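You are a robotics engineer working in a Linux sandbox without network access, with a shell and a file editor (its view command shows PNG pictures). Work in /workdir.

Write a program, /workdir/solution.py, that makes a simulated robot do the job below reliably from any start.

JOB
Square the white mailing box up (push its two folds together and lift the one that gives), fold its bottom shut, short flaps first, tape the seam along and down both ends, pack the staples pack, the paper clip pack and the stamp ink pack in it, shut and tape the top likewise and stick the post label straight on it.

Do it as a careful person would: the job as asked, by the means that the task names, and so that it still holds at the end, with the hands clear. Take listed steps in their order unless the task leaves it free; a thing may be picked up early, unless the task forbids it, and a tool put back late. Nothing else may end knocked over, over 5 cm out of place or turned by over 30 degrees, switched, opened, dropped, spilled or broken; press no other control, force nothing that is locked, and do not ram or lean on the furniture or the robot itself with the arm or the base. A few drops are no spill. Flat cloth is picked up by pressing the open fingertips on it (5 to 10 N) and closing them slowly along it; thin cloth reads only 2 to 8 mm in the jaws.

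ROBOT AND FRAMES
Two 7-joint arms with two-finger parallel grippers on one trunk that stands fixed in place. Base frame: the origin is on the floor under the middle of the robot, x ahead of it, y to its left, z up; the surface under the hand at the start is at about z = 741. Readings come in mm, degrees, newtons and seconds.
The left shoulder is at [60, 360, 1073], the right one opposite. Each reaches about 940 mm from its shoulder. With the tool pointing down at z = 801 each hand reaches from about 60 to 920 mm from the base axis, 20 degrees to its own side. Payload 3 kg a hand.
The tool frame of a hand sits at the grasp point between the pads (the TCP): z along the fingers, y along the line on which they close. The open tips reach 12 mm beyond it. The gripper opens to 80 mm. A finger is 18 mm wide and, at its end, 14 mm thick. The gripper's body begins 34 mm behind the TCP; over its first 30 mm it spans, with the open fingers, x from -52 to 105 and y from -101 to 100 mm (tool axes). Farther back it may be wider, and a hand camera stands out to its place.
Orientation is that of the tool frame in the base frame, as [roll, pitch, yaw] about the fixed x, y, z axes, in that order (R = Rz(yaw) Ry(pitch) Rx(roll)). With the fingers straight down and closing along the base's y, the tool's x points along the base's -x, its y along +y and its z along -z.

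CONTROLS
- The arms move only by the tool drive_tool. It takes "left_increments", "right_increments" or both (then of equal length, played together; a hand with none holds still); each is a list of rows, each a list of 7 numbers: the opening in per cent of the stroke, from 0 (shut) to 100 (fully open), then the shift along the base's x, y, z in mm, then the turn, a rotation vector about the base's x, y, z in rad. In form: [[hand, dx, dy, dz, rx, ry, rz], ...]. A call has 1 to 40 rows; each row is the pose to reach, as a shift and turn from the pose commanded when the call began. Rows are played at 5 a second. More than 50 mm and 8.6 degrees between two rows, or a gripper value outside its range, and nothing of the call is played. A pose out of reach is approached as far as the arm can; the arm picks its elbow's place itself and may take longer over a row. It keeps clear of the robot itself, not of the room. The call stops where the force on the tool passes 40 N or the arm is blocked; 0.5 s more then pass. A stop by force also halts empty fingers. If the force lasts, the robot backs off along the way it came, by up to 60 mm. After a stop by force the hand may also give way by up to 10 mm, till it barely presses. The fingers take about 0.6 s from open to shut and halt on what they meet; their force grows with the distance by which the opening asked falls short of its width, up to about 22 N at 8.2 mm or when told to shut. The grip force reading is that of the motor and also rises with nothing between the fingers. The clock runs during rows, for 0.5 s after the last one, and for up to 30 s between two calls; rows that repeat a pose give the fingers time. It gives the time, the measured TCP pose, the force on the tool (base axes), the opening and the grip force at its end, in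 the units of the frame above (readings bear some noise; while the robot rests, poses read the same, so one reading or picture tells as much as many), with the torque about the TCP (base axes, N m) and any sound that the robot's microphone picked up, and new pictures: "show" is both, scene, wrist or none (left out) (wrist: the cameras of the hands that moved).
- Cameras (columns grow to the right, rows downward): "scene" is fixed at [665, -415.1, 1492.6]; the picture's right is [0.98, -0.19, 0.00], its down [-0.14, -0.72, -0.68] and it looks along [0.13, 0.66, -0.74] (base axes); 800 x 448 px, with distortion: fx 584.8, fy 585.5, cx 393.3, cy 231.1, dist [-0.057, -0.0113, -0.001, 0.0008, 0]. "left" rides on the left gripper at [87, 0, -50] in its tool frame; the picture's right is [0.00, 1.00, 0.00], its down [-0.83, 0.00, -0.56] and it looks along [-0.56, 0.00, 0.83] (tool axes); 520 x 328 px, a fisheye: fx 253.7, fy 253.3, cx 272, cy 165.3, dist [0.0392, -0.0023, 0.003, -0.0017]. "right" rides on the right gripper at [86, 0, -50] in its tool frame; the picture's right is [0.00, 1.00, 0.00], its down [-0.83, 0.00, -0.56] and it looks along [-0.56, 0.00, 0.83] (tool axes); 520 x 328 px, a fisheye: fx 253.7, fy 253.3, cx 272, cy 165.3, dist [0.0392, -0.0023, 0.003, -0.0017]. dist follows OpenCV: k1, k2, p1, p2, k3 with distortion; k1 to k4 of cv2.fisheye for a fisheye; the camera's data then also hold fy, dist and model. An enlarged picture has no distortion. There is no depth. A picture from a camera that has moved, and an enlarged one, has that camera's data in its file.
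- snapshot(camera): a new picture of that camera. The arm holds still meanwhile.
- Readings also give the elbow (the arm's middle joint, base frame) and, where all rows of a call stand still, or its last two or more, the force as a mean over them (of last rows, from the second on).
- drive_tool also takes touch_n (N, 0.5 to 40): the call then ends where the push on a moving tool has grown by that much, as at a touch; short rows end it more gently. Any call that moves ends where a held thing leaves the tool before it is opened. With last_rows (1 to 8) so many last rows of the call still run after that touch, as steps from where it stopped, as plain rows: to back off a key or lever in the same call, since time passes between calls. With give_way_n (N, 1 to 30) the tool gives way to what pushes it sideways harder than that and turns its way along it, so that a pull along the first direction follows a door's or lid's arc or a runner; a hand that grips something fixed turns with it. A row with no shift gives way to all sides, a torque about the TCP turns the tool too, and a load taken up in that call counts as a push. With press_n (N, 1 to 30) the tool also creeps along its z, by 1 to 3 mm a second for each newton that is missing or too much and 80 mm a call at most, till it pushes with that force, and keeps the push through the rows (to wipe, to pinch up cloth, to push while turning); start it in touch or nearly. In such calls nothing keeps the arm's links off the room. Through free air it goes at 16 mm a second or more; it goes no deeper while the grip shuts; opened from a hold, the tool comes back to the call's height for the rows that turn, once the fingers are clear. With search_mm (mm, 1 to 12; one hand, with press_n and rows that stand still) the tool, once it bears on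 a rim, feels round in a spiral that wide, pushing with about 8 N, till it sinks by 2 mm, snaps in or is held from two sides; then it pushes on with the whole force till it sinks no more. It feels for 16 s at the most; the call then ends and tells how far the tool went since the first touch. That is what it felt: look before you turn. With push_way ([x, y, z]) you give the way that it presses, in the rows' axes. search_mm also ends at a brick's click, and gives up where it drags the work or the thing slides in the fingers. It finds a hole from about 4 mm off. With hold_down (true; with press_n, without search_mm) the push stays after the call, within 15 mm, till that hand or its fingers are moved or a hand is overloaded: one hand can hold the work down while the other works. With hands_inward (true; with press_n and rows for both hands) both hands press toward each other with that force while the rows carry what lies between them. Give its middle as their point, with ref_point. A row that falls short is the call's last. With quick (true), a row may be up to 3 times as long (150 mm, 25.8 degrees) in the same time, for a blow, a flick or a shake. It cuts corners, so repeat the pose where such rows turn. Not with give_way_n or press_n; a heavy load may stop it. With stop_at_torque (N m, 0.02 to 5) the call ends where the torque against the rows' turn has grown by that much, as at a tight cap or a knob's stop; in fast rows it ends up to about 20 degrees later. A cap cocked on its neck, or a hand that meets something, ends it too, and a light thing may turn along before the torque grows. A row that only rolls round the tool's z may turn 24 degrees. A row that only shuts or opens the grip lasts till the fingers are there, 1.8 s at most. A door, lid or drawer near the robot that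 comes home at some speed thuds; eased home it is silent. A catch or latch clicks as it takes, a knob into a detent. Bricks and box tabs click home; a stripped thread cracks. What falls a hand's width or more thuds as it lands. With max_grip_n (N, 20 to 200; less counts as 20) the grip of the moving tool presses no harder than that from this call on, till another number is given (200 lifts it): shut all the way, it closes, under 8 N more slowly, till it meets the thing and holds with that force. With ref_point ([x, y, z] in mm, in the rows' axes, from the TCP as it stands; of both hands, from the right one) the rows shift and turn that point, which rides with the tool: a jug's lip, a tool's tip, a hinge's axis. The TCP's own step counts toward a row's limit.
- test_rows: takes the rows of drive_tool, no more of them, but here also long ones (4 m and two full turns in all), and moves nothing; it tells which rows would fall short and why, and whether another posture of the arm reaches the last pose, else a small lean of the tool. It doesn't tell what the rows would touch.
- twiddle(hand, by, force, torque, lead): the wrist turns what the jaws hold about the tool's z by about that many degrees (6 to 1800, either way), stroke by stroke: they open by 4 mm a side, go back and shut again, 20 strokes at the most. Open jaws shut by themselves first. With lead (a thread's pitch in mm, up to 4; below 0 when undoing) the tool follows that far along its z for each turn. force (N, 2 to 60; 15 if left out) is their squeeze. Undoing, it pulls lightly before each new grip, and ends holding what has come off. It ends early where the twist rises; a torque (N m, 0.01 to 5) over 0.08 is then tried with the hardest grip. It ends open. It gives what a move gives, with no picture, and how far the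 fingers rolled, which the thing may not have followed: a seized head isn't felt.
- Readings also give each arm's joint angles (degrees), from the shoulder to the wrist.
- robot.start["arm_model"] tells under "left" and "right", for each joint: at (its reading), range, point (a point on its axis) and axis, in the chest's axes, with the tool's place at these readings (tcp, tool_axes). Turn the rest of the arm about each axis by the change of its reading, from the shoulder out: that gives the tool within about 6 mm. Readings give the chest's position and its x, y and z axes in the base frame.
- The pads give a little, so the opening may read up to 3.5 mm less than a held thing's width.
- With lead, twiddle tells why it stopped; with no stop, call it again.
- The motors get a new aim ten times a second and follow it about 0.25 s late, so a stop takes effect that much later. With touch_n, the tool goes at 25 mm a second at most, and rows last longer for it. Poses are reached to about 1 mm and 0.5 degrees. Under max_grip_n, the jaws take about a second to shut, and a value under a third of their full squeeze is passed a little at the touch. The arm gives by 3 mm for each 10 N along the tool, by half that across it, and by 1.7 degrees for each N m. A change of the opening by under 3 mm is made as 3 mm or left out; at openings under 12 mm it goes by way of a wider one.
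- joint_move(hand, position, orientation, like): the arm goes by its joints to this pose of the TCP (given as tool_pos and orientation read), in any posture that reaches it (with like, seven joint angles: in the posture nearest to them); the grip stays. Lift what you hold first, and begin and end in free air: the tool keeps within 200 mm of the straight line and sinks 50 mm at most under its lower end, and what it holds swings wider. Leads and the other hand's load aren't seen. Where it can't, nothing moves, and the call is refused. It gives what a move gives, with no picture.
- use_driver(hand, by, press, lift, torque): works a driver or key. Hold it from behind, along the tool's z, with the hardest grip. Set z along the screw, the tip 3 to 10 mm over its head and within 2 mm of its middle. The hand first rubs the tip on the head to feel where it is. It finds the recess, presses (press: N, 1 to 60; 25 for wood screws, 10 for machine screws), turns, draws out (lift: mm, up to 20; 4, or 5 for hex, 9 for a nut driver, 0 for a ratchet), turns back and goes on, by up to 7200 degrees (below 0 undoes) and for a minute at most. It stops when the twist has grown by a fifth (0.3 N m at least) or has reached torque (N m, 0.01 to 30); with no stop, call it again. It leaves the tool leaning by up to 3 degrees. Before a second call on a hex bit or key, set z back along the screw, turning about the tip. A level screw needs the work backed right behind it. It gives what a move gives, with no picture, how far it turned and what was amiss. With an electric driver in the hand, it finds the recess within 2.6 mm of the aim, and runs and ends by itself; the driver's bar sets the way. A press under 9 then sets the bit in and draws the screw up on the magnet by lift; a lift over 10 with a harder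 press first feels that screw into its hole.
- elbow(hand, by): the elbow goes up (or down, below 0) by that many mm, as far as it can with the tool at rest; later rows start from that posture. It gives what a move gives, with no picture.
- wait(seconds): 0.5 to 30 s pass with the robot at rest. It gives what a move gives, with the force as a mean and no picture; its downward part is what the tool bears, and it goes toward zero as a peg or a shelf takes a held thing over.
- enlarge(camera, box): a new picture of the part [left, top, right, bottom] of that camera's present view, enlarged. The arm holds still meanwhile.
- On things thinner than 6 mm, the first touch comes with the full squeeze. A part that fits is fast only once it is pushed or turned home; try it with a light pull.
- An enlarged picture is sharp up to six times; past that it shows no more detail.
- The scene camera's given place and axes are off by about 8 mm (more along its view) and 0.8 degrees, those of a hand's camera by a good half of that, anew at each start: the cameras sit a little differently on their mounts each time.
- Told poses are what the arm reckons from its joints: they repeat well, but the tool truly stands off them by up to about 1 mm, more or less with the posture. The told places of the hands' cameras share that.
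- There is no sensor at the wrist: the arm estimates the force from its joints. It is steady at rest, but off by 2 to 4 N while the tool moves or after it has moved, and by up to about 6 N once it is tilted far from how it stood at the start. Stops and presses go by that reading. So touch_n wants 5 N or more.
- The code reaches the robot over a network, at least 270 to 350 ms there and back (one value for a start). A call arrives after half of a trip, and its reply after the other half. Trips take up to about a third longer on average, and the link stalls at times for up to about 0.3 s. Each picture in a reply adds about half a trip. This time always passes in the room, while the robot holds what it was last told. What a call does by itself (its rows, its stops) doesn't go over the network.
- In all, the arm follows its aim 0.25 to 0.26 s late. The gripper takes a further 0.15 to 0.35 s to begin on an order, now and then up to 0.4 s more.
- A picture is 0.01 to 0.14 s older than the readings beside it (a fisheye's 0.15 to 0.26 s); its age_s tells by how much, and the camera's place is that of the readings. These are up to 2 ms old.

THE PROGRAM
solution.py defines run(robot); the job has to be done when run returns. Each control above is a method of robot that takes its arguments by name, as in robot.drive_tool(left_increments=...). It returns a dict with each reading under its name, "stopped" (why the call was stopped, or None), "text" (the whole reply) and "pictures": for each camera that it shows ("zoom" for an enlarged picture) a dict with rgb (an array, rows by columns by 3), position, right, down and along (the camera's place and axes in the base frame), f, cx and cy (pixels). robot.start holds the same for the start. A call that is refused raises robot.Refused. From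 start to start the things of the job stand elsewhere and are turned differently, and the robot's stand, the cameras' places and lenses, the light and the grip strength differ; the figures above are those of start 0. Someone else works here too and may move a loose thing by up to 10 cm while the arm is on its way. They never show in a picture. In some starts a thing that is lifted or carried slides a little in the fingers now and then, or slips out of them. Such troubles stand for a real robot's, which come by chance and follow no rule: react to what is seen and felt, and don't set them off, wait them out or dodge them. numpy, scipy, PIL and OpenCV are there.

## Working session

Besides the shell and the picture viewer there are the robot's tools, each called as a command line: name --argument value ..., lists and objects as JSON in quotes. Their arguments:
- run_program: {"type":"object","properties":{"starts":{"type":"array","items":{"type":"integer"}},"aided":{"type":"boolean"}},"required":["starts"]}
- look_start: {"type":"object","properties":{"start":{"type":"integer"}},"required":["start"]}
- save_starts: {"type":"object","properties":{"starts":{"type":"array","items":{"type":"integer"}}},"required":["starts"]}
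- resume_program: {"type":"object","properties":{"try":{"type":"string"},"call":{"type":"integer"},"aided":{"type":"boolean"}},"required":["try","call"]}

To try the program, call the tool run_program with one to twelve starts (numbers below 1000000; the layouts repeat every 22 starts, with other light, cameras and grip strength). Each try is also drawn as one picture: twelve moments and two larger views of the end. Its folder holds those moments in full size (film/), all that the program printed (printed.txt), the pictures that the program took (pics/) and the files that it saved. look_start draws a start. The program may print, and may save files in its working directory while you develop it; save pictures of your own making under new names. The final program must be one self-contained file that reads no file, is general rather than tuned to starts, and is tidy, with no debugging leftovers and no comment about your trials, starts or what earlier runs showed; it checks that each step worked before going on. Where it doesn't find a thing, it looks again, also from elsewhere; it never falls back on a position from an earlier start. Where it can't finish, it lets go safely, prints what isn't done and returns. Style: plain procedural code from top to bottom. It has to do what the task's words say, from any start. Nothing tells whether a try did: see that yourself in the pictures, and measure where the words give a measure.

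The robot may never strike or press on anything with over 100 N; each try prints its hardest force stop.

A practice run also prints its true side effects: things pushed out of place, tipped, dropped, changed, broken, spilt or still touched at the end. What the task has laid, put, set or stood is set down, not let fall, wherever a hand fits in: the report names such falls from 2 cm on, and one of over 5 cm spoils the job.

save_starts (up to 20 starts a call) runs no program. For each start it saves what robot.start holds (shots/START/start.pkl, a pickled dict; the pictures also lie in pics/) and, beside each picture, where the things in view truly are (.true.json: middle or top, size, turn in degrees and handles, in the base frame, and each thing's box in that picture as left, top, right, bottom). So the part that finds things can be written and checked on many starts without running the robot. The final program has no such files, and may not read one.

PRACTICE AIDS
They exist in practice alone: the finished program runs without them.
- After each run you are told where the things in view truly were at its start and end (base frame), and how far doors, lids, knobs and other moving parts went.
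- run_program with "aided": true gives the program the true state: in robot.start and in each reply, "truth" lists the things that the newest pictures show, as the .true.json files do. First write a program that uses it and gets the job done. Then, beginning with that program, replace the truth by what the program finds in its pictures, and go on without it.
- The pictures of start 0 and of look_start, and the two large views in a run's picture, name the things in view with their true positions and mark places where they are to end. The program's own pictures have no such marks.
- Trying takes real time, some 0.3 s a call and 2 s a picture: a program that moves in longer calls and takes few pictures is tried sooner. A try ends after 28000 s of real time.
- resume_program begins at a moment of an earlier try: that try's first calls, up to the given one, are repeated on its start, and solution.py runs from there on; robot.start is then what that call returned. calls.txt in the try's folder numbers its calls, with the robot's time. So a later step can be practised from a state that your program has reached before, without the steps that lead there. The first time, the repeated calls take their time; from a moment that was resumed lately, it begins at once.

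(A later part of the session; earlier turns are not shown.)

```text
truly, at the start (base frame, mm): white mailing box middle [693.0, -157.0, 738.0], turned -110.0 degrees; staples pack middle [829.0, 139.0, 762.0], turned -101.0 degrees; white mailing box inside top [651.0, -142.0, 815.0], turned -110.0 degrees; paper clip pack middle [916.0, 116.0, 760.0], turned -111.0 degrees; stamp ink pack middle [849.0, 36.0, 763.0], turned -17.0 degrees; post label middle [707.0, -487.0, 812.0], turned -133.0 degrees; white mailing box back bottom flap middle [557.0, -267.0, 747.0], turned to 0.0 degrees (shut 90.0, open 0.0); white mailing box right bottom flap middle [549.0, -301.0, 741.0], turned to -0.0 degrees (shut 90.0, open 0.0); white mailing box back wall middle [641.0, -298.0, 747.0], turned to 178.0 degrees (shut 90.0, open 0.0); white mailing box right wall middle [628.0, -331.0, 741.0], turned to 2.0 degrees (shut 90.0, open 0.0); white mailing box back top flap middle [724.0, -329.0, 747.0], turned to 0.0 degrees (shut 90.0, open 0.0); white mailing box right top flap middle [708.0, -360.0, 741.0], turned to -0.0 degrees (shut 90.0, open 0.0); white mailing box front bottom flap middle [610.0, -126.0, 738.0], turned to 0.0 degrees (shut 90.0, open 0.0); white mailing box left bottom flap middle [626.0, -95.0, 745.0], turned to 0.0 degrees (shut 90.0, open 0.0); white mailing box left wall middle [705.0, -124.0, 745.0], turned to 2.0 degrees (shut 90.0, open 0.0); label feeder middle [732.0, -510.0, 774.0], turned -133.0 degrees
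truly, at the end (base frame, mm): white mailing box middle [649.0, -201.0, 789.0], turned 180.0 degrees; post label middle [644.0, -83.0, 841.0], turned -90.0 degrees; red tape gun middle [518.0, -573.0, 766.0], turned -110.0 degrees; white mailing box back wall middle [643.0, -48.0, 789.0], turned to 92.5 degrees (shut 90.0, open 0.0); white mailing box back top flap middle [643.0, -86.0, 839.0], turned to 90.4 degrees (shut 90.0, open 0.0); white mailing box right top flap middle [572.0, -123.0, 833.0], turned to 93.8 degrees (shut 90.0, open 0.0); white mailing box front top flap middle [649.0, -163.0, 839.0], turned to 90.3 degrees (shut 90.0, open 0.0); white mailing box right wall middle [534.0, -124.0, 789.0], turned to 87.5 degrees (shut 90.0, open 0.0); label feeder middle [732.0, -510.0, 774.0], turned -133.0 degrees
truly, parts that move: white mailing box back bottom flap turns from 90 (shut) to 0 (open) degrees: 0 at the start, 0 to 90.4 on the way, 90 at the end; white mailing box right bottom flap turns from 90 (shut) to 0 (open) degrees: -0 at the start, -0.1 to 154.8 on the way, 90.1 at the end; white mailing box back wall turns from 90 (shut) to 0 (open) degrees: 178 at the start, 45 to 178 on the way, 92.5 at the end; white mailing box right wall turns from 90 (shut) to 0 (open) degrees: 2 at the start, 2 to 135 on the way, 87.5 at the end; white mailing box back top flap turns from 90 (shut) to 0 (open) degrees: 0 at the start, -105.6 to 90.4 on the way, 90.4 at the end; white mailing box right top flap turns from 90 (shut) to 0 (open) degrees: -0 at the start, -0 to 154.7 on the way, 93.8 at the end; white mailing box front bottom flap turns from 90 (shut) to 0 (open) degrees: 0 at the start, 0 to 90.4 on the way, 90 at the end; white mailing box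 left bottom flap turns from 90 (shut) to 0 (open) degrees: 0 at the start, 0 to 151.5 on the way, 89.7 at the end

start 162: the program ran to its end; ended at 1465 s after 681 calls; force stops 1, the hardest at 40 N; side effects: none; picture: runs/096_start162/film.png
truly, at the start (base frame, mm): white mailing box middle [713.0, 178.0, 733.0], turned -93.0 degrees; staples pack middle [727.0, 486.0, 757.0], turned -68.0 degrees; white mailing box inside top [668.0, 180.0, 810.0], turned -93.0 degrees; paper clip pack middle [812.0, 514.0, 754.0], turned -78.0 degrees; stamp ink pack middle [799.0, 410.0, 757.0], turned 16.0 degrees; post label middle [924.0, -170.0, 806.0], turned -89.0 degrees; white mailing box right bottom flap middle [619.0, -3.0, 736.0], turned to -0.0 degrees (shut 90.0, open 0.0); white mailing box back bottom flap middle [617.0, 32.0, 742.0], turned to 0.0 degrees (shut 90.0, open 0.0); white mailing box right wall middle [704.0, -7.0, 736.0], turned to 2.0 degrees (shut 90.0, open 0.0); white mailing box back wall middle [705.0, 28.0, 742.0], turned to 178.0 degrees (shut 90.0, open 0.0); white mailing box right top flap middle [789.0, -11.0, 736.0], turned to -0.0 degrees (shut 90.0, open 0.0); white mailing box back top flap middle [794.0, 24.0, 742.0], turned to 0.0 degrees (shut 90.0, open 0.0); white mailing box front bottom flap middle [624.0, 182.0, 733.0], turned to 0.0 degrees (shut 90.0, open 0.0); order board middle [782.0, 462.0, 735.0], turned -72.0 degrees; white mailing box left bottom flap middle [630.0, 217.0, 740.0], turned to 0.0 degrees (shut 90.0, open 0.0); white mailing box left wall middle [714.0, 213.0, 740.0], turned to 2.0 degrees (shut 90.0, open 0.0)
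truly, at the end (base frame, mm): white mailing box middle [659.0, -13.0, 784.0], turned 177.0 degrees; post label middle [660.0, 106.0, 836.0], turned -93.0 degrees; red tape gun middle [765.0, -268.0, 760.0], turned -65.0 degrees; white mailing box right top flap middle [587.0, 70.0, 828.0], turned to 93.6 degrees (shut 90.0, open 0.0); white mailing box front top flap middle [661.0, 26.0, 834.0], turned to 90.3 degrees (shut 90.0, open 0.0); white mailing box back top flap middle [659.0, 103.0, 834.0], turned to 90.4 degrees (shut 90.0, open 0.0); white mailing box back wall middle [661.0, 141.0, 784.0], turned to 92.5 degrees (shut 90.0, open 0.0); white mailing box right wall middle [549.0, 70.0, 784.0], turned to 87.5 degrees (shut 90.0, open 0.0)
truly, parts that move: white mailing box right bottom flap turns from 90 (shut) to 0 (open) degrees: -0 at the start, -0.1 to 153.3 on the way, 89.9 at the end; white mailing box back bottom flap turns from 90 (shut) to 0 (open) degrees: 0 at the start, -0.1 to 90.4 on the way, 90 at the end; white mailing box right wall turns from 90 (shut) to 0 (open) degrees: 2 at the start, 2 to 135 on the way, 87.5 at the end; white mailing box back wall turns from 90 (shut) to 0 (open) degrees: 178 at the start, 45 to 178 on the way, 92.5 at the end; white mailing box right top flap turns from 90 (shut) to 0 (open) degrees: -0 at the start, -0 to 154.4 on the way, 93.6 at the end; white mailing box back top flap turns from 90 (shut) to 0 (open) degrees: 0 at the start, -106 to 90.4 on the way, 90.4 at the end; white mailing box front bottom flap turns from 90 (shut) to 0 (open) degrees: 0 at the start, 0 to 90.4 on the way, 90 at the end; white mailing box left bottom flap turns from 90 (shut) to 0 (open) degrees: 0 at the start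, 0 to 151.9 on the way, 89.7 at the end

start 163: the program ran to its end; ended at 737 s after 300 calls; force stops 0; side effects: none; picture: runs/096_start163/film.png
truly, at the start (base frame, mm): white mailing box middle [712.0, 3.0, 736.0], turned -101.0 degrees; staples pack middle [779.0, 320.0, 759.0], turned -85.0 degrees; white mailing box inside top [669.0, 11.0, 812.0], turned -101.0 degrees; paper clip pack middle [869.0, 321.0, 757.0], turned -95.0 degrees; stamp ink pack middle [826.0, 226.0, 760.0], turned -1.0 degrees; post label middle [850.0, -333.0, 809.0], turned -92.0 degrees; white mailing box back bottom flap middle [597.0, -127.0, 745.0], turned to 0.0 degrees (shut 90.0, open 0.0); white mailing box back wall middle [684.0, -144.0, 745.0], turned to 178.0 degrees (shut 90.0, open 0.0); white mailing box back top flap middle [771.0, -161.0, 745.0], turned to 0.0 degrees (shut 90.0, open 0.0); white mailing box front bottom flap middle [625.0, 20.0, 736.0], turned to 0.0 degrees (shut 90.0, open 0.0); order board middle [825.0, 281.0, 738.0], turned -89.0 degrees; white mailing box left bottom flap middle [636.0, 54.0, 742.0], turned to 0.0 degrees (shut 90.0, open 0.0); red tape gun middle [636.0, -424.0, 763.0], turned -84.0 degrees; white mailing box left wall middle [719.0, 37.0, 742.0], turned to 2.0 degrees (shut 90.0, open 0.0); white mailing box front top flap middle [800.0, -14.0, 736.0], turned to 0.0 degrees (shut 90.0, open 0.0); white mailing box left top flap middle [803.0, 21.0, 742.0], turned to 0.0 degrees (shut 90.0, open 0.0)
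truly, at the end (base frame, mm): white mailing box middle [627.0, -18.0, 860.0], turned 5.0 degrees; staples pack middle [779.0, 320.0, 759.0], turned -85.0 degrees; white mailing box inside top [621.0, 59.0, 905.0], turned 5.0 degrees; paper clip pack middle [869.0, 321.0, 757.0], turned -95.0 degrees; stamp ink pack middle [826.0, 226.0, 760.0], turned -1.0 degrees; post label middle [850.0, -333.0, 809.0], turned -92.0 degrees; white mailing box back bottom flap middle [623.0, 105.0, 934.0], turned to 53.3 degrees (shut 90.0, open 0.0); white mailing box front bottom flap middle [625.0, 13.0, 934.0], turned to 53.3 degrees (shut 90.0, open 0.0); white mailing box back wall middle [620.0, 136.0, 860.0], turned to 92.5 degrees (shut 90.0, open 0.0); white mailing box left bottom flap middle [551.0, 51.0, 905.0], turned to 92.4 degrees (shut 90.0, open 0.0); white mailing box left wall middle [512.0, 50.0, 860.0], turned to 87.5 degrees (shut 90.0, open 0.0); white mailing box back top flap middle [620.0, 136.0, 771.0], turned to 0.3 degrees (shut 90.0, open 0.0); white mailing box front top flap middle [627.0, -17.0, 771.0], turned to 0.2 degrees (shut 90.0, open 0.0); white mailing box right bottom flap middle [697.0, 67.0, 906.0], turned to 92.1 degrees (shut 90.0, open 0.0); white mailing box left top flap middle [512.0, 50.0, 775.0], turned to 0.0 degrees (shut 90.0, open 0.0)
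truly, parts that move: white mailing box back bottom flap turns from 90 (shut) to 0 (open) degrees: 0 at the start, -0.2 to 90.4 on the way, 53.3 at the end; white mailing box back wall turns from 90 (shut) to 0 (open) degrees: 178 at the start, 45 to 178 on the way, 92.5 at the end; white mailing box back top flap turns from 90 (shut) to 0 (open) degrees: 0 at the start, -0.2 to 0.9 on the way, 0.3 at the end; white mailing box front bottom flap turns from 90 (shut) to 0 (open) degrees: 0 at the start, 0 to 90.4 on the way, 53.3 at the end; white mailing box left bottom flap turns from 90 (shut) to 0 (open) degrees: 0 at the start, 0 to 152.5 on the way, 92.4 at the end; white mailing box left wall turns from 90 (shut) to 0 (open) degrees: 2 at the start, 2 to 135 on the way, 87.5 at the end; white mailing box front top flap turns from 90 (shut) to 0 (open) degrees: 0 at the start, 0 to 0.6 on the way, 0.2 at the end; white mailing box left top flap turns from 90 (shut) to 0 (open) degrees: 0 at the start, 0 to 0 on the way, 0 at the end
Could not tape the bottom: the tape gun has slipped out of the jaws.
Could not tape the bottom: the right arm cannot reach its work.
Could not tape the bottom: the right arm cannot reach its work.
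Could not tape the bottom: the right arm cannot reach its work.
Could not tape the bottom: the right arm cannot reach its work.
Not done: tape the bottom; turn it over; spread the top's long flaps; turn it for packing; pack the staples pack; pack the paper clip pack; pack the stamp ink pack; fold the top's short flaps; turn it back for taping; fold the top's long flaps; tape the top; stick the label on; press the label down

start 164: the program ran to its end; ended at 1506 s after 687 calls; force stops 0; side effects: none; picture: runs/096_start164/film.png
truly, at the start (base frame, mm): staples pack middle [714.0, 562.0, 767.0], turned -74.0 degrees; white mailing box inside top [695.0, 227.0, 820.0], turned -97.0 degrees; paper clip pack middle [802.0, 581.0, 764.0], turned -84.0 degrees; stamp ink pack middle [777.0, 479.0, 767.0], turned 10.0 degrees; post label middle [900.0, -72.0, 816.0], turned -63.0 degrees; white mailing box back bottom flap middle [633.0, 83.0, 752.0], turned to 0.0 degrees (shut 90.0, open 0.0); white mailing box right bottom flap middle [633.0, 47.0, 746.0], turned to -0.0 degrees (shut 90.0, open 0.0); white mailing box back wall middle [722.0, 72.0, 752.0], turned to 178.0 degrees (shut 90.0, open 0.0); white mailing box right wall middle [717.0, 37.0, 746.0], turned to 2.0 degrees (shut 90.0, open 0.0); white mailing box front bottom flap middle [651.0, 232.0, 743.0], turned to 0.0 degrees (shut 90.0, open 0.0); white mailing box left bottom flap middle [659.0, 266.0, 750.0], turned to 0.0 degrees (shut 90.0, open 0.0); white mailing box right top flap middle [802.0, 28.0, 746.0], turned to -0.0 degrees (shut 90.0, open 0.0); white mailing box back top flap middle [810.0, 62.0, 752.0], turned to 0.0 degrees (shut 90.0, open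 0.0); white mailing box left wall middle [743.0, 256.0, 750.0], turned to 2.0 degrees (shut 90.0, open 0.0); red tape gun middle [734.0, -207.0, 770.0], turned -80.0 degrees
truly, at the end (base frame, mm): white mailing box middle [649.0, 50.0, 794.0], turned 172.0 degrees; post label middle [660.0, 168.0, 847.0], turned -98.0 degrees; red tape gun middle [734.0, -204.0, 770.0], turned -80.0 degrees; white mailing box right top flap middle [584.0, 138.0, 838.0], turned to 93.5 degrees (shut 90.0, open 0.0); white mailing box right wall middle [546.0, 141.0, 794.0], turned to 87.5 degrees (shut 90.0, open 0.0); white mailing box front top flap middle [655.0, 87.0, 844.0], turned to 90.3 degrees (shut 90.0, open 0.0); white mailing box back top flap middle [659.0, 165.0, 844.0], turned to 90.4 degrees (shut 90.0, open 0.0); white mailing box back wall middle [664.0, 203.0, 794.0], turned to 92.5 degrees (shut 90.0, open 0.0)
truly, parts that move: white mailing box back bottom flap turns from 90 (shut) to 0 (open) degrees: 0 at the start, 0 to 90.4 on the way, 90 at the end; white mailing box right bottom flap turns from 90 (shut) to 0 (open) degrees: -0 at the start, -0.1 to 153 on the way, 89.9 at the end; white mailing box back wall turns from 90 (shut) to 0 (open) degrees: 178 at the start, 45 to 178 on the way, 92.5 at the end; white mailing box right wall turns from 90 (shut) to 0 (open) degrees: 2 at the start, 2 to 135 on the way, 87.5 at the end; white mailing box front bottom flap turns from 90 (shut) to 0 (open) degrees: 0 at the start, 0 to 90.4 on the way, 90 at the end; white mailing box left bottom flap turns from 90 (shut) to 0 (open) degrees: 0 at the start, 0 to 153.2 on the way, 89.9 at the end; white mailing box right top flap turns from 90 (shut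) to 0 (open) degrees: -0 at the start, -0 to 154.2 on the way, 93.5 at the end; white mailing box back top flap turns from 90 (shut) to 0 (open) degrees: 0 at the start, -105.7 to 90.4 on the way, 90.4 at the end

start 165: the program ran to its end; ended at 1485 s after 686 calls; force stops 1, the hardest at 40 N; side effects: none; picture: runs/096_start165/film.png
truly, at the start (base frame, mm): staples pack middle [831.0, 148.0, 763.0], turned -92.0 degrees; white mailing box inside top [685.0, -123.0, 816.0], turned -122.0 degrees; paper clip pack middle [921.0, 138.0, 760.0], turned -102.0 degrees; stamp ink pack middle [865.0, 48.0, 763.0], turned -8.0 degrees; post label middle [783.0, -465.0, 812.0], turned -83.0 degrees; white mailing box back bottom flap middle [568.0, -227.0, 748.0], turned to 0.0 degrees (shut 90.0, open 0.0); white mailing box right bottom flap middle [553.0, -258.0, 741.0], turned to -0.0 degrees (shut 90.0, open 0.0); white mailing box back wall middle [643.0, -274.0, 748.0], turned to 178.0 degrees (shut 90.0, open 0.0); white mailing box right wall middle [625.0, -304.0, 741.0], turned to 2.0 degrees (shut 90.0, open 0.0); white mailing box front bottom flap middle [648.0, -100.0, 739.0], turned to 0.0 degrees (shut 90.0, open 0.0); white mailing box back top flap middle [719.0, -321.0, 748.0], turned to 0.0 degrees (shut 90.0, open 0.0); white mailing box right top flap middle [697.0, -349.0, 741.0], turned to -0.0 degrees (shut 90.0, open 0.0); white mailing box left bottom flap middle [670.0, -72.0, 746.0], turned to 0.0 degrees (shut 90.0, open 0.0); white mailing box left wall middle [742.0, -117.0, 746.0], turned to 2.0 degrees (shut 90.0, open 0.0); white mailing box front top flap middle [798.0, -194.0, 739.0], turned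 to 0.0 degrees (shut 90.0, open 0.0); white mailing box left top flap middle [814.0, -162.0, 746.0], turned to 0.0 degrees (shut 90.0, open 0.0)
truly, at the end (base frame, mm): white mailing box middle [679.0, -175.0, 790.0], turned -177.0 degrees; post label middle [665.0, -55.0, 842.0], turned -87.0 degrees; red tape gun middle [617.0, -505.0, 766.0], turned -98.0 degrees; white mailing box right top flap middle [598.0, -100.0, 834.0], turned to 93.7 degrees (shut 90.0, open 0.0); white mailing box back wall middle [666.0, -22.0, 790.0], turned to 92.5 degrees (shut 90.0, open 0.0); white mailing box back top flap middle [667.0, -60.0, 840.0], turned to 90.3 degrees (shut 90.0, open 0.0); white mailing box right wall middle [560.0, -103.0, 790.0], turned to 87.5 degrees (shut 90.0, open 0.0); white mailing box front top flap middle [677.0, -137.0, 840.0], turned to 90.2 degrees (shut 90.0, open 0.0)
truly, parts that move: white mailing box back bottom flap turns from 90 (shut) to 0 (open) degrees: 0 at the start, -0.1 to 90.4 on the way, 90 at the end; white mailing box right bottom flap turns from 90 (shut) to 0 (open) degrees: -0 at the start, -0.3 to 153.6 on the way, 89.8 at the end; white mailing box back wall turns from 90 (shut) to 0 (open) degrees: 178 at the start, 45 to 178 on the way, 92.5 at the end; white mailing box right wall turns from 90 (shut) to 0 (open) degrees: 2 at the start, 2 to 135 on the way, 87.5 at the end; white mailing box front bottom flap turns from 90 (shut) to 0 (open) degrees: 0 at the start, 0 to 90.4 on the way, 90 at the end; white mailing box back top flap turns from 90 (shut) to 0 (open) degrees: 0 at the start, -106.7 to 90.4 on the way, 90.3 at the end; white mailing box right top flap turns from 90 (shut) to 0 (open) degrees: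 -0 at the start, -0 to 154.5 on the way, 93.7 at the end; white mailing box left bottom flap turns from 90 (shut) to 0 (open) degrees: 0 at the start, 0 to 151.7 on the way, 89.7 at the end

start 166: the program ran to its end; ended at 1498 s after 693 calls; force stops 0; side effects: none; picture: runs/096_start166/film.png
truly, at the start (base frame, mm): white mailing box middle [730.0, 11.0, 746.0], turned -87.0 degrees; staples pack middle [768.0, 323.0, 770.0], turned -83.0 degrees; white mailing box inside top [685.0, 9.0, 823.0], turned -87.0 degrees; paper clip pack middle [858.0, 327.0, 767.0], turned -93.0 degrees; stamp ink pack middle [818.0, 230.0, 770.0], turned 1.0 degrees; post label middle [856.0, -315.0, 819.0], turned -91.0 degrees; white mailing box back bottom flap middle [650.0, -144.0, 755.0], turned to 0.0 degrees (shut 90.0, open 0.0); white mailing box back wall middle [738.0, -138.0, 755.0], turned to 178.0 degrees (shut 90.0, open 0.0); red tape gun middle [665.0, -378.0, 773.0], turned -70.0 degrees; white mailing box left bottom flap middle [643.0, 41.0, 752.0], turned to 0.0 degrees (shut 90.0, open 0.0); order board middle [815.0, 285.0, 748.0], turned -87.0 degrees; white mailing box back top flap middle [827.0, -133.0, 755.0], turned to 0.0 degrees (shut 90.0, open 0.0); white mailing box left wall middle [728.0, 46.0, 752.0], turned to 2.0 degrees (shut 90.0, open 0.0); label feeder middle [889.0, -316.0, 782.0], turned -91.0 degrees; white mailing box front bottom flap middle [641.0, 6.0, 746.0], turned to 0.0 degrees (shut 90.0, open 0.0); white mailing box left top flap middle [813.0, 51.0, 752.0], turned to 0.0 degrees (shut 90.0, open 0.0)
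truly, at the end (base frame, mm): white mailing box middle [663.0, -47.0, 797.0], turned 175.0 degrees; post label middle [669.0, 72.0, 849.0], turned -95.0 degrees; red tape gun middle [663.0, -375.0, 773.0], turned -70.0 degrees; white mailing box right top flap middle [594.0, 38.0, 841.0], turned to 93.4 degrees (shut 90.0, open 0.0); white mailing box front top flap middle [667.0, -9.0, 847.0], turned to 90.3 degrees (shut 90.0, open 0.0); white mailing box back top flap middle [667.0, 68.0, 847.0], turned to 90.3 degrees (shut 90.0, open 0.0); white mailing box back wall middle [671.0, 106.0, 797.0], turned to 92.5 degrees (shut 90.0, open 0.0); white mailing box right wall middle [556.0, 40.0, 797.0], turned to 87.5 degrees (shut 90.0, open 0.0)
truly, parts that move: white mailing box back bottom flap turns from 90 (shut) to 0 (open) degrees: 0 at the start, -0.1 to 90.4 on the way, 90 at the end; white mailing box back wall turns from 90 (shut) to 0 (open) degrees: 178 at the start, 45 to 178 on the way, 92.5 at the end; white mailing box left bottom flap turns from 90 (shut) to 0 (open) degrees: 0 at the start, 0 to 153.2 on the way, 89.9 at the end; white mailing box back top flap turns from 90 (shut) to 0 (open) degrees: 0 at the start, -106.3 to 90.4 on the way, 90.3 at the end; white mailing box left wall turns from 90 (shut) to 0 (open) degrees: 2 at the start, 2 to 135 on the way, 87.5 at the end; white mailing box front bottom flap turns from 90 (shut) to 0 (open) degrees: 0 at the start, 0 to 90.4 on the way, 90 at the end; white mailing box left top flap turns from 90 (shut) to 0 (open) degrees: 0 at the start, 0 to 153.9 on the way, 93.3 at the end; white mailing box front top flap turns from 90 (shut) to 0 (open) degrees: 0 at the start, -107.6 to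 90.4 on the way, 90.3 at the end

start 167: the program ran to its end; ended at 1500 s after 710 calls; force stops 1, the hardest at 40 N; side effects: none; picture: runs/096_start167/film.png
truly, at the start (base frame, mm): white mailing box middle [724.0, -136.0, 746.0], turned -86.0 degrees; staples pack middle [827.0, 138.0, 769.0], turned -98.0 degrees; white mailing box inside top [679.0, -139.0, 822.0], turned -86.0 degrees; paper clip pack middle [915.0, 119.0, 766.0], turned -108.0 degrees; stamp ink pack middle [850.0, 36.0, 769.0], turned -14.0 degrees; post label middle [765.0, -531.0, 819.0], turned -99.0 degrees; white mailing box back bottom flap middle [646.0, -292.0, 754.0], turned to 0.2 degrees (shut 90.0, open 0.0); white mailing box right bottom flap middle [652.0, -326.0, 748.0], turned to -0.0 degrees (shut 90.0, open 0.0); red tape gun middle [604.0, -532.0, 772.0], turned -111.0 degrees; white mailing box right wall middle [737.0, -321.0, 748.0], turned to 2.0 degrees (shut 90.0, open 0.0); white mailing box back wall middle [734.0, -285.0, 754.0], turned to 178.0 degrees (shut 90.0, open 0.0); order board middle [862.0, 89.0, 747.0], turned -102.0 degrees; label feeder middle [797.0, -536.0, 781.0], turned -99.0 degrees; white mailing box front bottom flap middle [635.0, -142.0, 746.0], turned to 0.0 degrees (shut 90.0, open 0.0); white mailing box right top flap middle [821.0, -314.0, 748.0], turned to -0.0 degrees (shut 90.0, open 0.0); white mailing box back top flap middle [823.0, -279.0, 754.0], turned to 0.0 degrees (shut 90.0, open 0.0)
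truly, at the end (base frame, mm): white mailing box middle [656.0, -47.0, 796.0], turned 0.0 degrees; post label middle [653.0, -81.0, 848.0], turned -90.0 degrees; red tape gun middle [602.0, -529.0, 772.0], turned -109.0 degrees; white mailing box left top flap middle [585.0, -123.0, 840.0], turned to 93.7 degrees (shut 90.0, open 0.0); white mailing box front top flap middle [657.0, -85.0, 846.0], turned to 90.4 degrees (shut 90.0, open 0.0); white mailing box left wall middle [547.0, -124.0, 796.0], turned to 88.1 degrees (shut 90.0, open 0.0); white mailing box back top flap middle [662.0, -162.0, 846.0], turned to 90.4 degrees (shut 90.0, open 0.0); white mailing box back wall middle [662.0, -200.0, 796.0], turned to 91.9 degrees (shut 90.0, open 0.0)
truly, parts that move: white mailing box back bottom flap turns from 90 (shut) to 0 (open) degrees: 0.2 at the start, 0.2 to 90.5 on the way, 90 at the end; white mailing box right bottom flap turns from 90 (shut) to 0 (open) degrees: -0 at the start, -0.1 to 153.8 on the way, 90.3 at the end; white mailing box right wall turns from 90 (shut) to 0 (open) degrees: 2 at the start, 2 to 135 on the way, 88.1 at the end; white mailing box back wall turns from 90 (shut) to 0 (open) degrees: 178 at the start, 45 to 178 on the way, 91.9 at the end; white mailing box front bottom flap turns from 90 (shut) to 0 (open) degrees: 0 at the start, 0 to 90.4 on the way, 90.2 at the end; white mailing box right top flap turns from 90 (shut) to 0 (open) degrees: -0 at the start, -0 to 153.6 on the way, 93.2 at the end; white mailing box back top flap turns from 90 (shut) to 0 (open) degrees: 0 at the start, -115.4 to 90.5 on the way, 90.4 at the end; white mailing box left bottom flap turns from 90 (shut) to 0 (open) degrees: 0 at the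 start, 0 to 152.6 on the way, 89.8 at the end

start 168: the program ran to its end; ended at 1490 s after 684 calls; force stops 0; side effects: none; picture: runs/096_start168/film.png
truly, at the start (base frame, mm): white mailing box middle [730.0, -17.0, 751.0], turned -103.0 degrees; staples pack middle [811.0, 267.0, 774.0], turned -89.0 degrees; white mailing box inside top [687.0, -6.0, 827.0], turned -103.0 degrees; paper clip pack middle [901.0, 262.0, 772.0], turned -99.0 degrees; stamp ink pack middle [851.0, 169.0, 775.0], turned -5.0 degrees; post label middle [825.0, -370.0, 824.0], turned -68.0 degrees; white mailing box back bottom flap middle [609.0, -142.0, 760.0], turned to 0.0 degrees (shut 90.0, open 0.0); white mailing box right bottom flap middle [605.0, -177.0, 753.0], turned to -0.0 degrees (shut 90.0, open 0.0); white mailing box back wall middle [696.0, -163.0, 760.0], turned to 178.0 degrees (shut 90.0, open 0.0); white mailing box right wall middle [687.0, -197.0, 753.0], turned to 2.0 degrees (shut 90.0, open 0.0); white mailing box left bottom flap middle [656.0, 37.0, 757.0], turned to 0.0 degrees (shut 90.0, open 0.0); order board middle [854.0, 224.0, 753.0], turned -93.0 degrees; white mailing box front bottom flap middle [644.0, 4.0, 751.0], turned to 0.0 degrees (shut 90.0, open 0.0); white mailing box back top flap middle [782.0, -183.0, 760.0], turned to 0.0 degrees (shut 90.0, open 0.0); white mailing box right top flap middle [770.0, -216.0, 753.0], turned to -0.0 degrees (shut 90.0, open 0.0); white mailing box left wall middle [738.0, 17.0, 757.0], turned to 2.0 degrees (shut 90.0, open 0.0)
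truly, at the end (base frame, mm): white mailing box middle [650.0, -108.0, 801.0], turned 168.0 degrees; post label middle [666.0, 9.0, 854.0], turned -102.0 degrees; red tape gun middle [624.0, -455.0, 778.0], turned -85.0 degrees; white mailing box right top flap middle [590.0, -15.0, 845.0], turned to 94.0 degrees (shut 90.0, open 0.0); white mailing box front top flap middle [657.0, -70.0, 852.0], turned to 90.3 degrees (shut 90.0, open 0.0); white mailing box back top flap middle [667.0, 7.0, 852.0], turned to 90.4 degrees (shut 90.0, open 0.0); white mailing box back wall middle [675.0, 44.0, 801.0], turned to 92.5 degrees (shut 90.0, open 0.0); white mailing box right wall middle [553.0, -9.0, 801.0], turned to 87.5 degrees (shut 90.0, open 0.0)
truly, parts that move: white mailing box back bottom flap turns from 90 (shut) to 0 (open) degrees: 0 at the start, 0 to 90.4 on the way, 90 at the end; white mailing box right bottom flap turns from 90 (shut) to 0 (open) degrees: -0 at the start, -0.1 to 153.9 on the way, 90.4 at the end; white mailing box back wall turns from 90 (shut) to 0 (open) degrees: 178 at the start, 45 to 178 on the way, 92.5 at the end; white mailing box right wall turns from 90 (shut) to 0 (open) degrees: 2 at the start, 2 to 135 on the way, 87.5 at the end; white mailing box left bottom flap turns from 90 (shut) to 0 (open) degrees: 0 at the start, 0 to 152.2 on the way, 89.7 at the end; white mailing box front bottom flap turns from 90 (shut) to 0 (open) degrees: 0 at the start, 0 to 90.4 on the way, 90 at the end; white mailing box back top flap turns from 90 (shut) to 0 (open) degrees: 0 at the start, -106.1 to 90.4 on the way, 90.4 at the end; white mailing box right top flap turns from 90 (shut) to 0 (open) degrees: -0 at the start, -0.2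 to 155 on the way, 94 at the end

start 169: the program ran to its end; ended at 1446 s after 699 calls; force stops 1, the hardest at 40 N; side effects: none; picture: runs/096_start169/film.png
truly, at the start (base frame, mm): white mailing box middle [701.0, -101.0, 751.0], turned -70.0 degrees; staples pack middle [796.0, 181.0, 775.0], turned -96.0 degrees; white mailing box inside top [659.0, -117.0, 828.0], turned -70.0 degrees; paper clip pack middle [885.0, 165.0, 772.0], turned -106.0 degrees; stamp ink pack middle [824.0, 79.0, 775.0], turned -12.0 degrees; post label middle [748.0, -431.0, 825.0], turned -119.0 degrees; white mailing box back bottom flap middle [669.0, -273.0, 760.0], turned to 0.0 degrees (shut 90.0, open 0.0); white mailing box front bottom flap middle [617.0, -132.0, 751.0], turned to 0.0 degrees (shut 90.0, open 0.0); white mailing box right bottom flap middle [685.0, -304.0, 754.0], turned to -0.0 degrees (shut 90.0, open 0.0); white mailing box left bottom flap middle [609.0, -98.0, 758.0], turned to 0.0 degrees (shut 90.0, open 0.0); order board middle [834.0, 134.0, 753.0], turned -100.0 degrees; white mailing box left wall middle [689.0, -68.0, 758.0], turned to 2.0 degrees (shut 90.0, open 0.0); white mailing box back wall middle [753.0, -242.0, 760.0], turned to 178.0 degrees (shut 90.0, open 0.0); white mailing box left top flap middle [768.0, -39.0, 758.0], turned to 0.0 degrees (shut 90.0, open 0.0); red tape gun middle [569.0, -534.0, 778.0], turned -104.0 degrees; white mailing box front top flap middle [784.0, -70.0, 751.0], turned to 0.0 degrees (shut 90.0, open 0.0)
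truly, at the end (base frame, mm): white mailing box middle [639.0, -166.0, 802.0], turned 174.0 degrees; post label middle [643.0, -44.0, 854.0], turned -97.0 degrees; red tape gun middle [573.0, -529.0, 778.0], turned -104.0 degrees; white mailing box back top flap middle [646.0, -50.0, 852.0], turned to 90.3 degrees (shut 90.0, open 0.0); white mailing box back wall middle [650.0, -12.0, 802.0], turned to 92.5 degrees (shut 90.0, open 0.0); white mailing box front top flap middle [644.0, -128.0, 852.0], turned to 90.3 degrees (shut 90.0, open 0.0); white mailing box right top flap middle [572.0, -79.0, 847.0], turned to 92.2 degrees (shut 90.0, open 0.0); white mailing box right wall middle [534.0, -76.0, 802.0], turned to 87.5 degrees (shut 90.0, open 0.0)
truly, parts that move: white mailing box back bottom flap turns from 90 (shut) to 0 (open) degrees: 0 at the start, 0 to 90.4 on the way, 90.2 at the end; white mailing box front bottom flap turns from 90 (shut) to 0 (open) degrees: 0 at the start, 0 to 90.4 on the way, 90 at the end; white mailing box right bottom flap turns from 90 (shut) to 0 (open) degrees: -0 at the start, -0.1 to 154.1 on the way, 90.4 at the end; white mailing box left bottom flap turns from 90 (shut) to 0 (open) degrees: 0 at the start, 0 to 151.6 on the way, 89.7 at the end; white mailing box left wall turns from 90 (shut) to 0 (open) degrees: 2 at the start, 2 to 135 on the way, 87.5 at the end; white mailing box back wall turns from 90 (shut) to 0 (open) degrees: 178 at the start, 45 to 178 on the way, 92.5 at the end; white mailing box left top flap turns from 90 (shut) to 0 (open) degrees: 0 at the start, -1.5 to 153.6 on the way, 93.1 at the end; white mailing box front top flap turns from 90 (shut) to 0 (open) degrees: 0 at the start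, -115 to 90.4 on the way, 90.3 at the end
```

```bash
cd /workdir; ls runs/096_start163 runs/096_start163/film; tail -30 runs/096_start163/calls.txt | cut -c1-200; ls runs/096_start163/pics | tail -20
```

```text
runs/096_start163:
calls.txt
film
film.png
pics
printed.txt
solution.py

runs/096_start163/film:
00_0s.png
01_20s.png
02_68s.png
03_102s.png
04_139s.png
05_169s.png
06_235s.png
07_290s.png
08_391s.png
09_503s.png
10_685s.png
11_737s.png
271 628.8 s snapshot
272 631.5 s joint_move
273 632.5 s drive_tool
274 632.8 s snapshot
275 647.9 s joint_move
276 648.9 s drive_tool
277 649.3 s snapshot
278 671.8 s drive_tool
279 673.3 s drive_tool
280 675.1 s drive_tool
281 677.3 s joint_move
282 679.2 s joint_move
283 680.3 s drive_tool
284 680.6 s snapshot
285 681.1 s snapshot
286 685.4 s joint_move
287 686.4 s drive_tool
288 686.7 s snapshot
289 689.3 s joint_move
290 690.4 s drive_tool
291 690.7 s snapshot
292 705.2 s joint_move
293 706.2 s drive_tool
294 706.6 s snapshot
295 728.2 s drive_tool
296 730.3 s joint_move
297 731.4 s drive_tool
298 733.7 s joint_move
299 736.1 s joint_move
300 737.2 s drive_tool
305_left.json
305_left.png
306_right.json
306_right.png
309_right.json
309_right.png
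312_right.json
312_right.png
316_right.json
316_right.png
323_left.json
323_left.png
324_right.json
324_right.png
328_right.json
328_right.png
331_right.json
331_right.png
334_right.json
334_right.png
```

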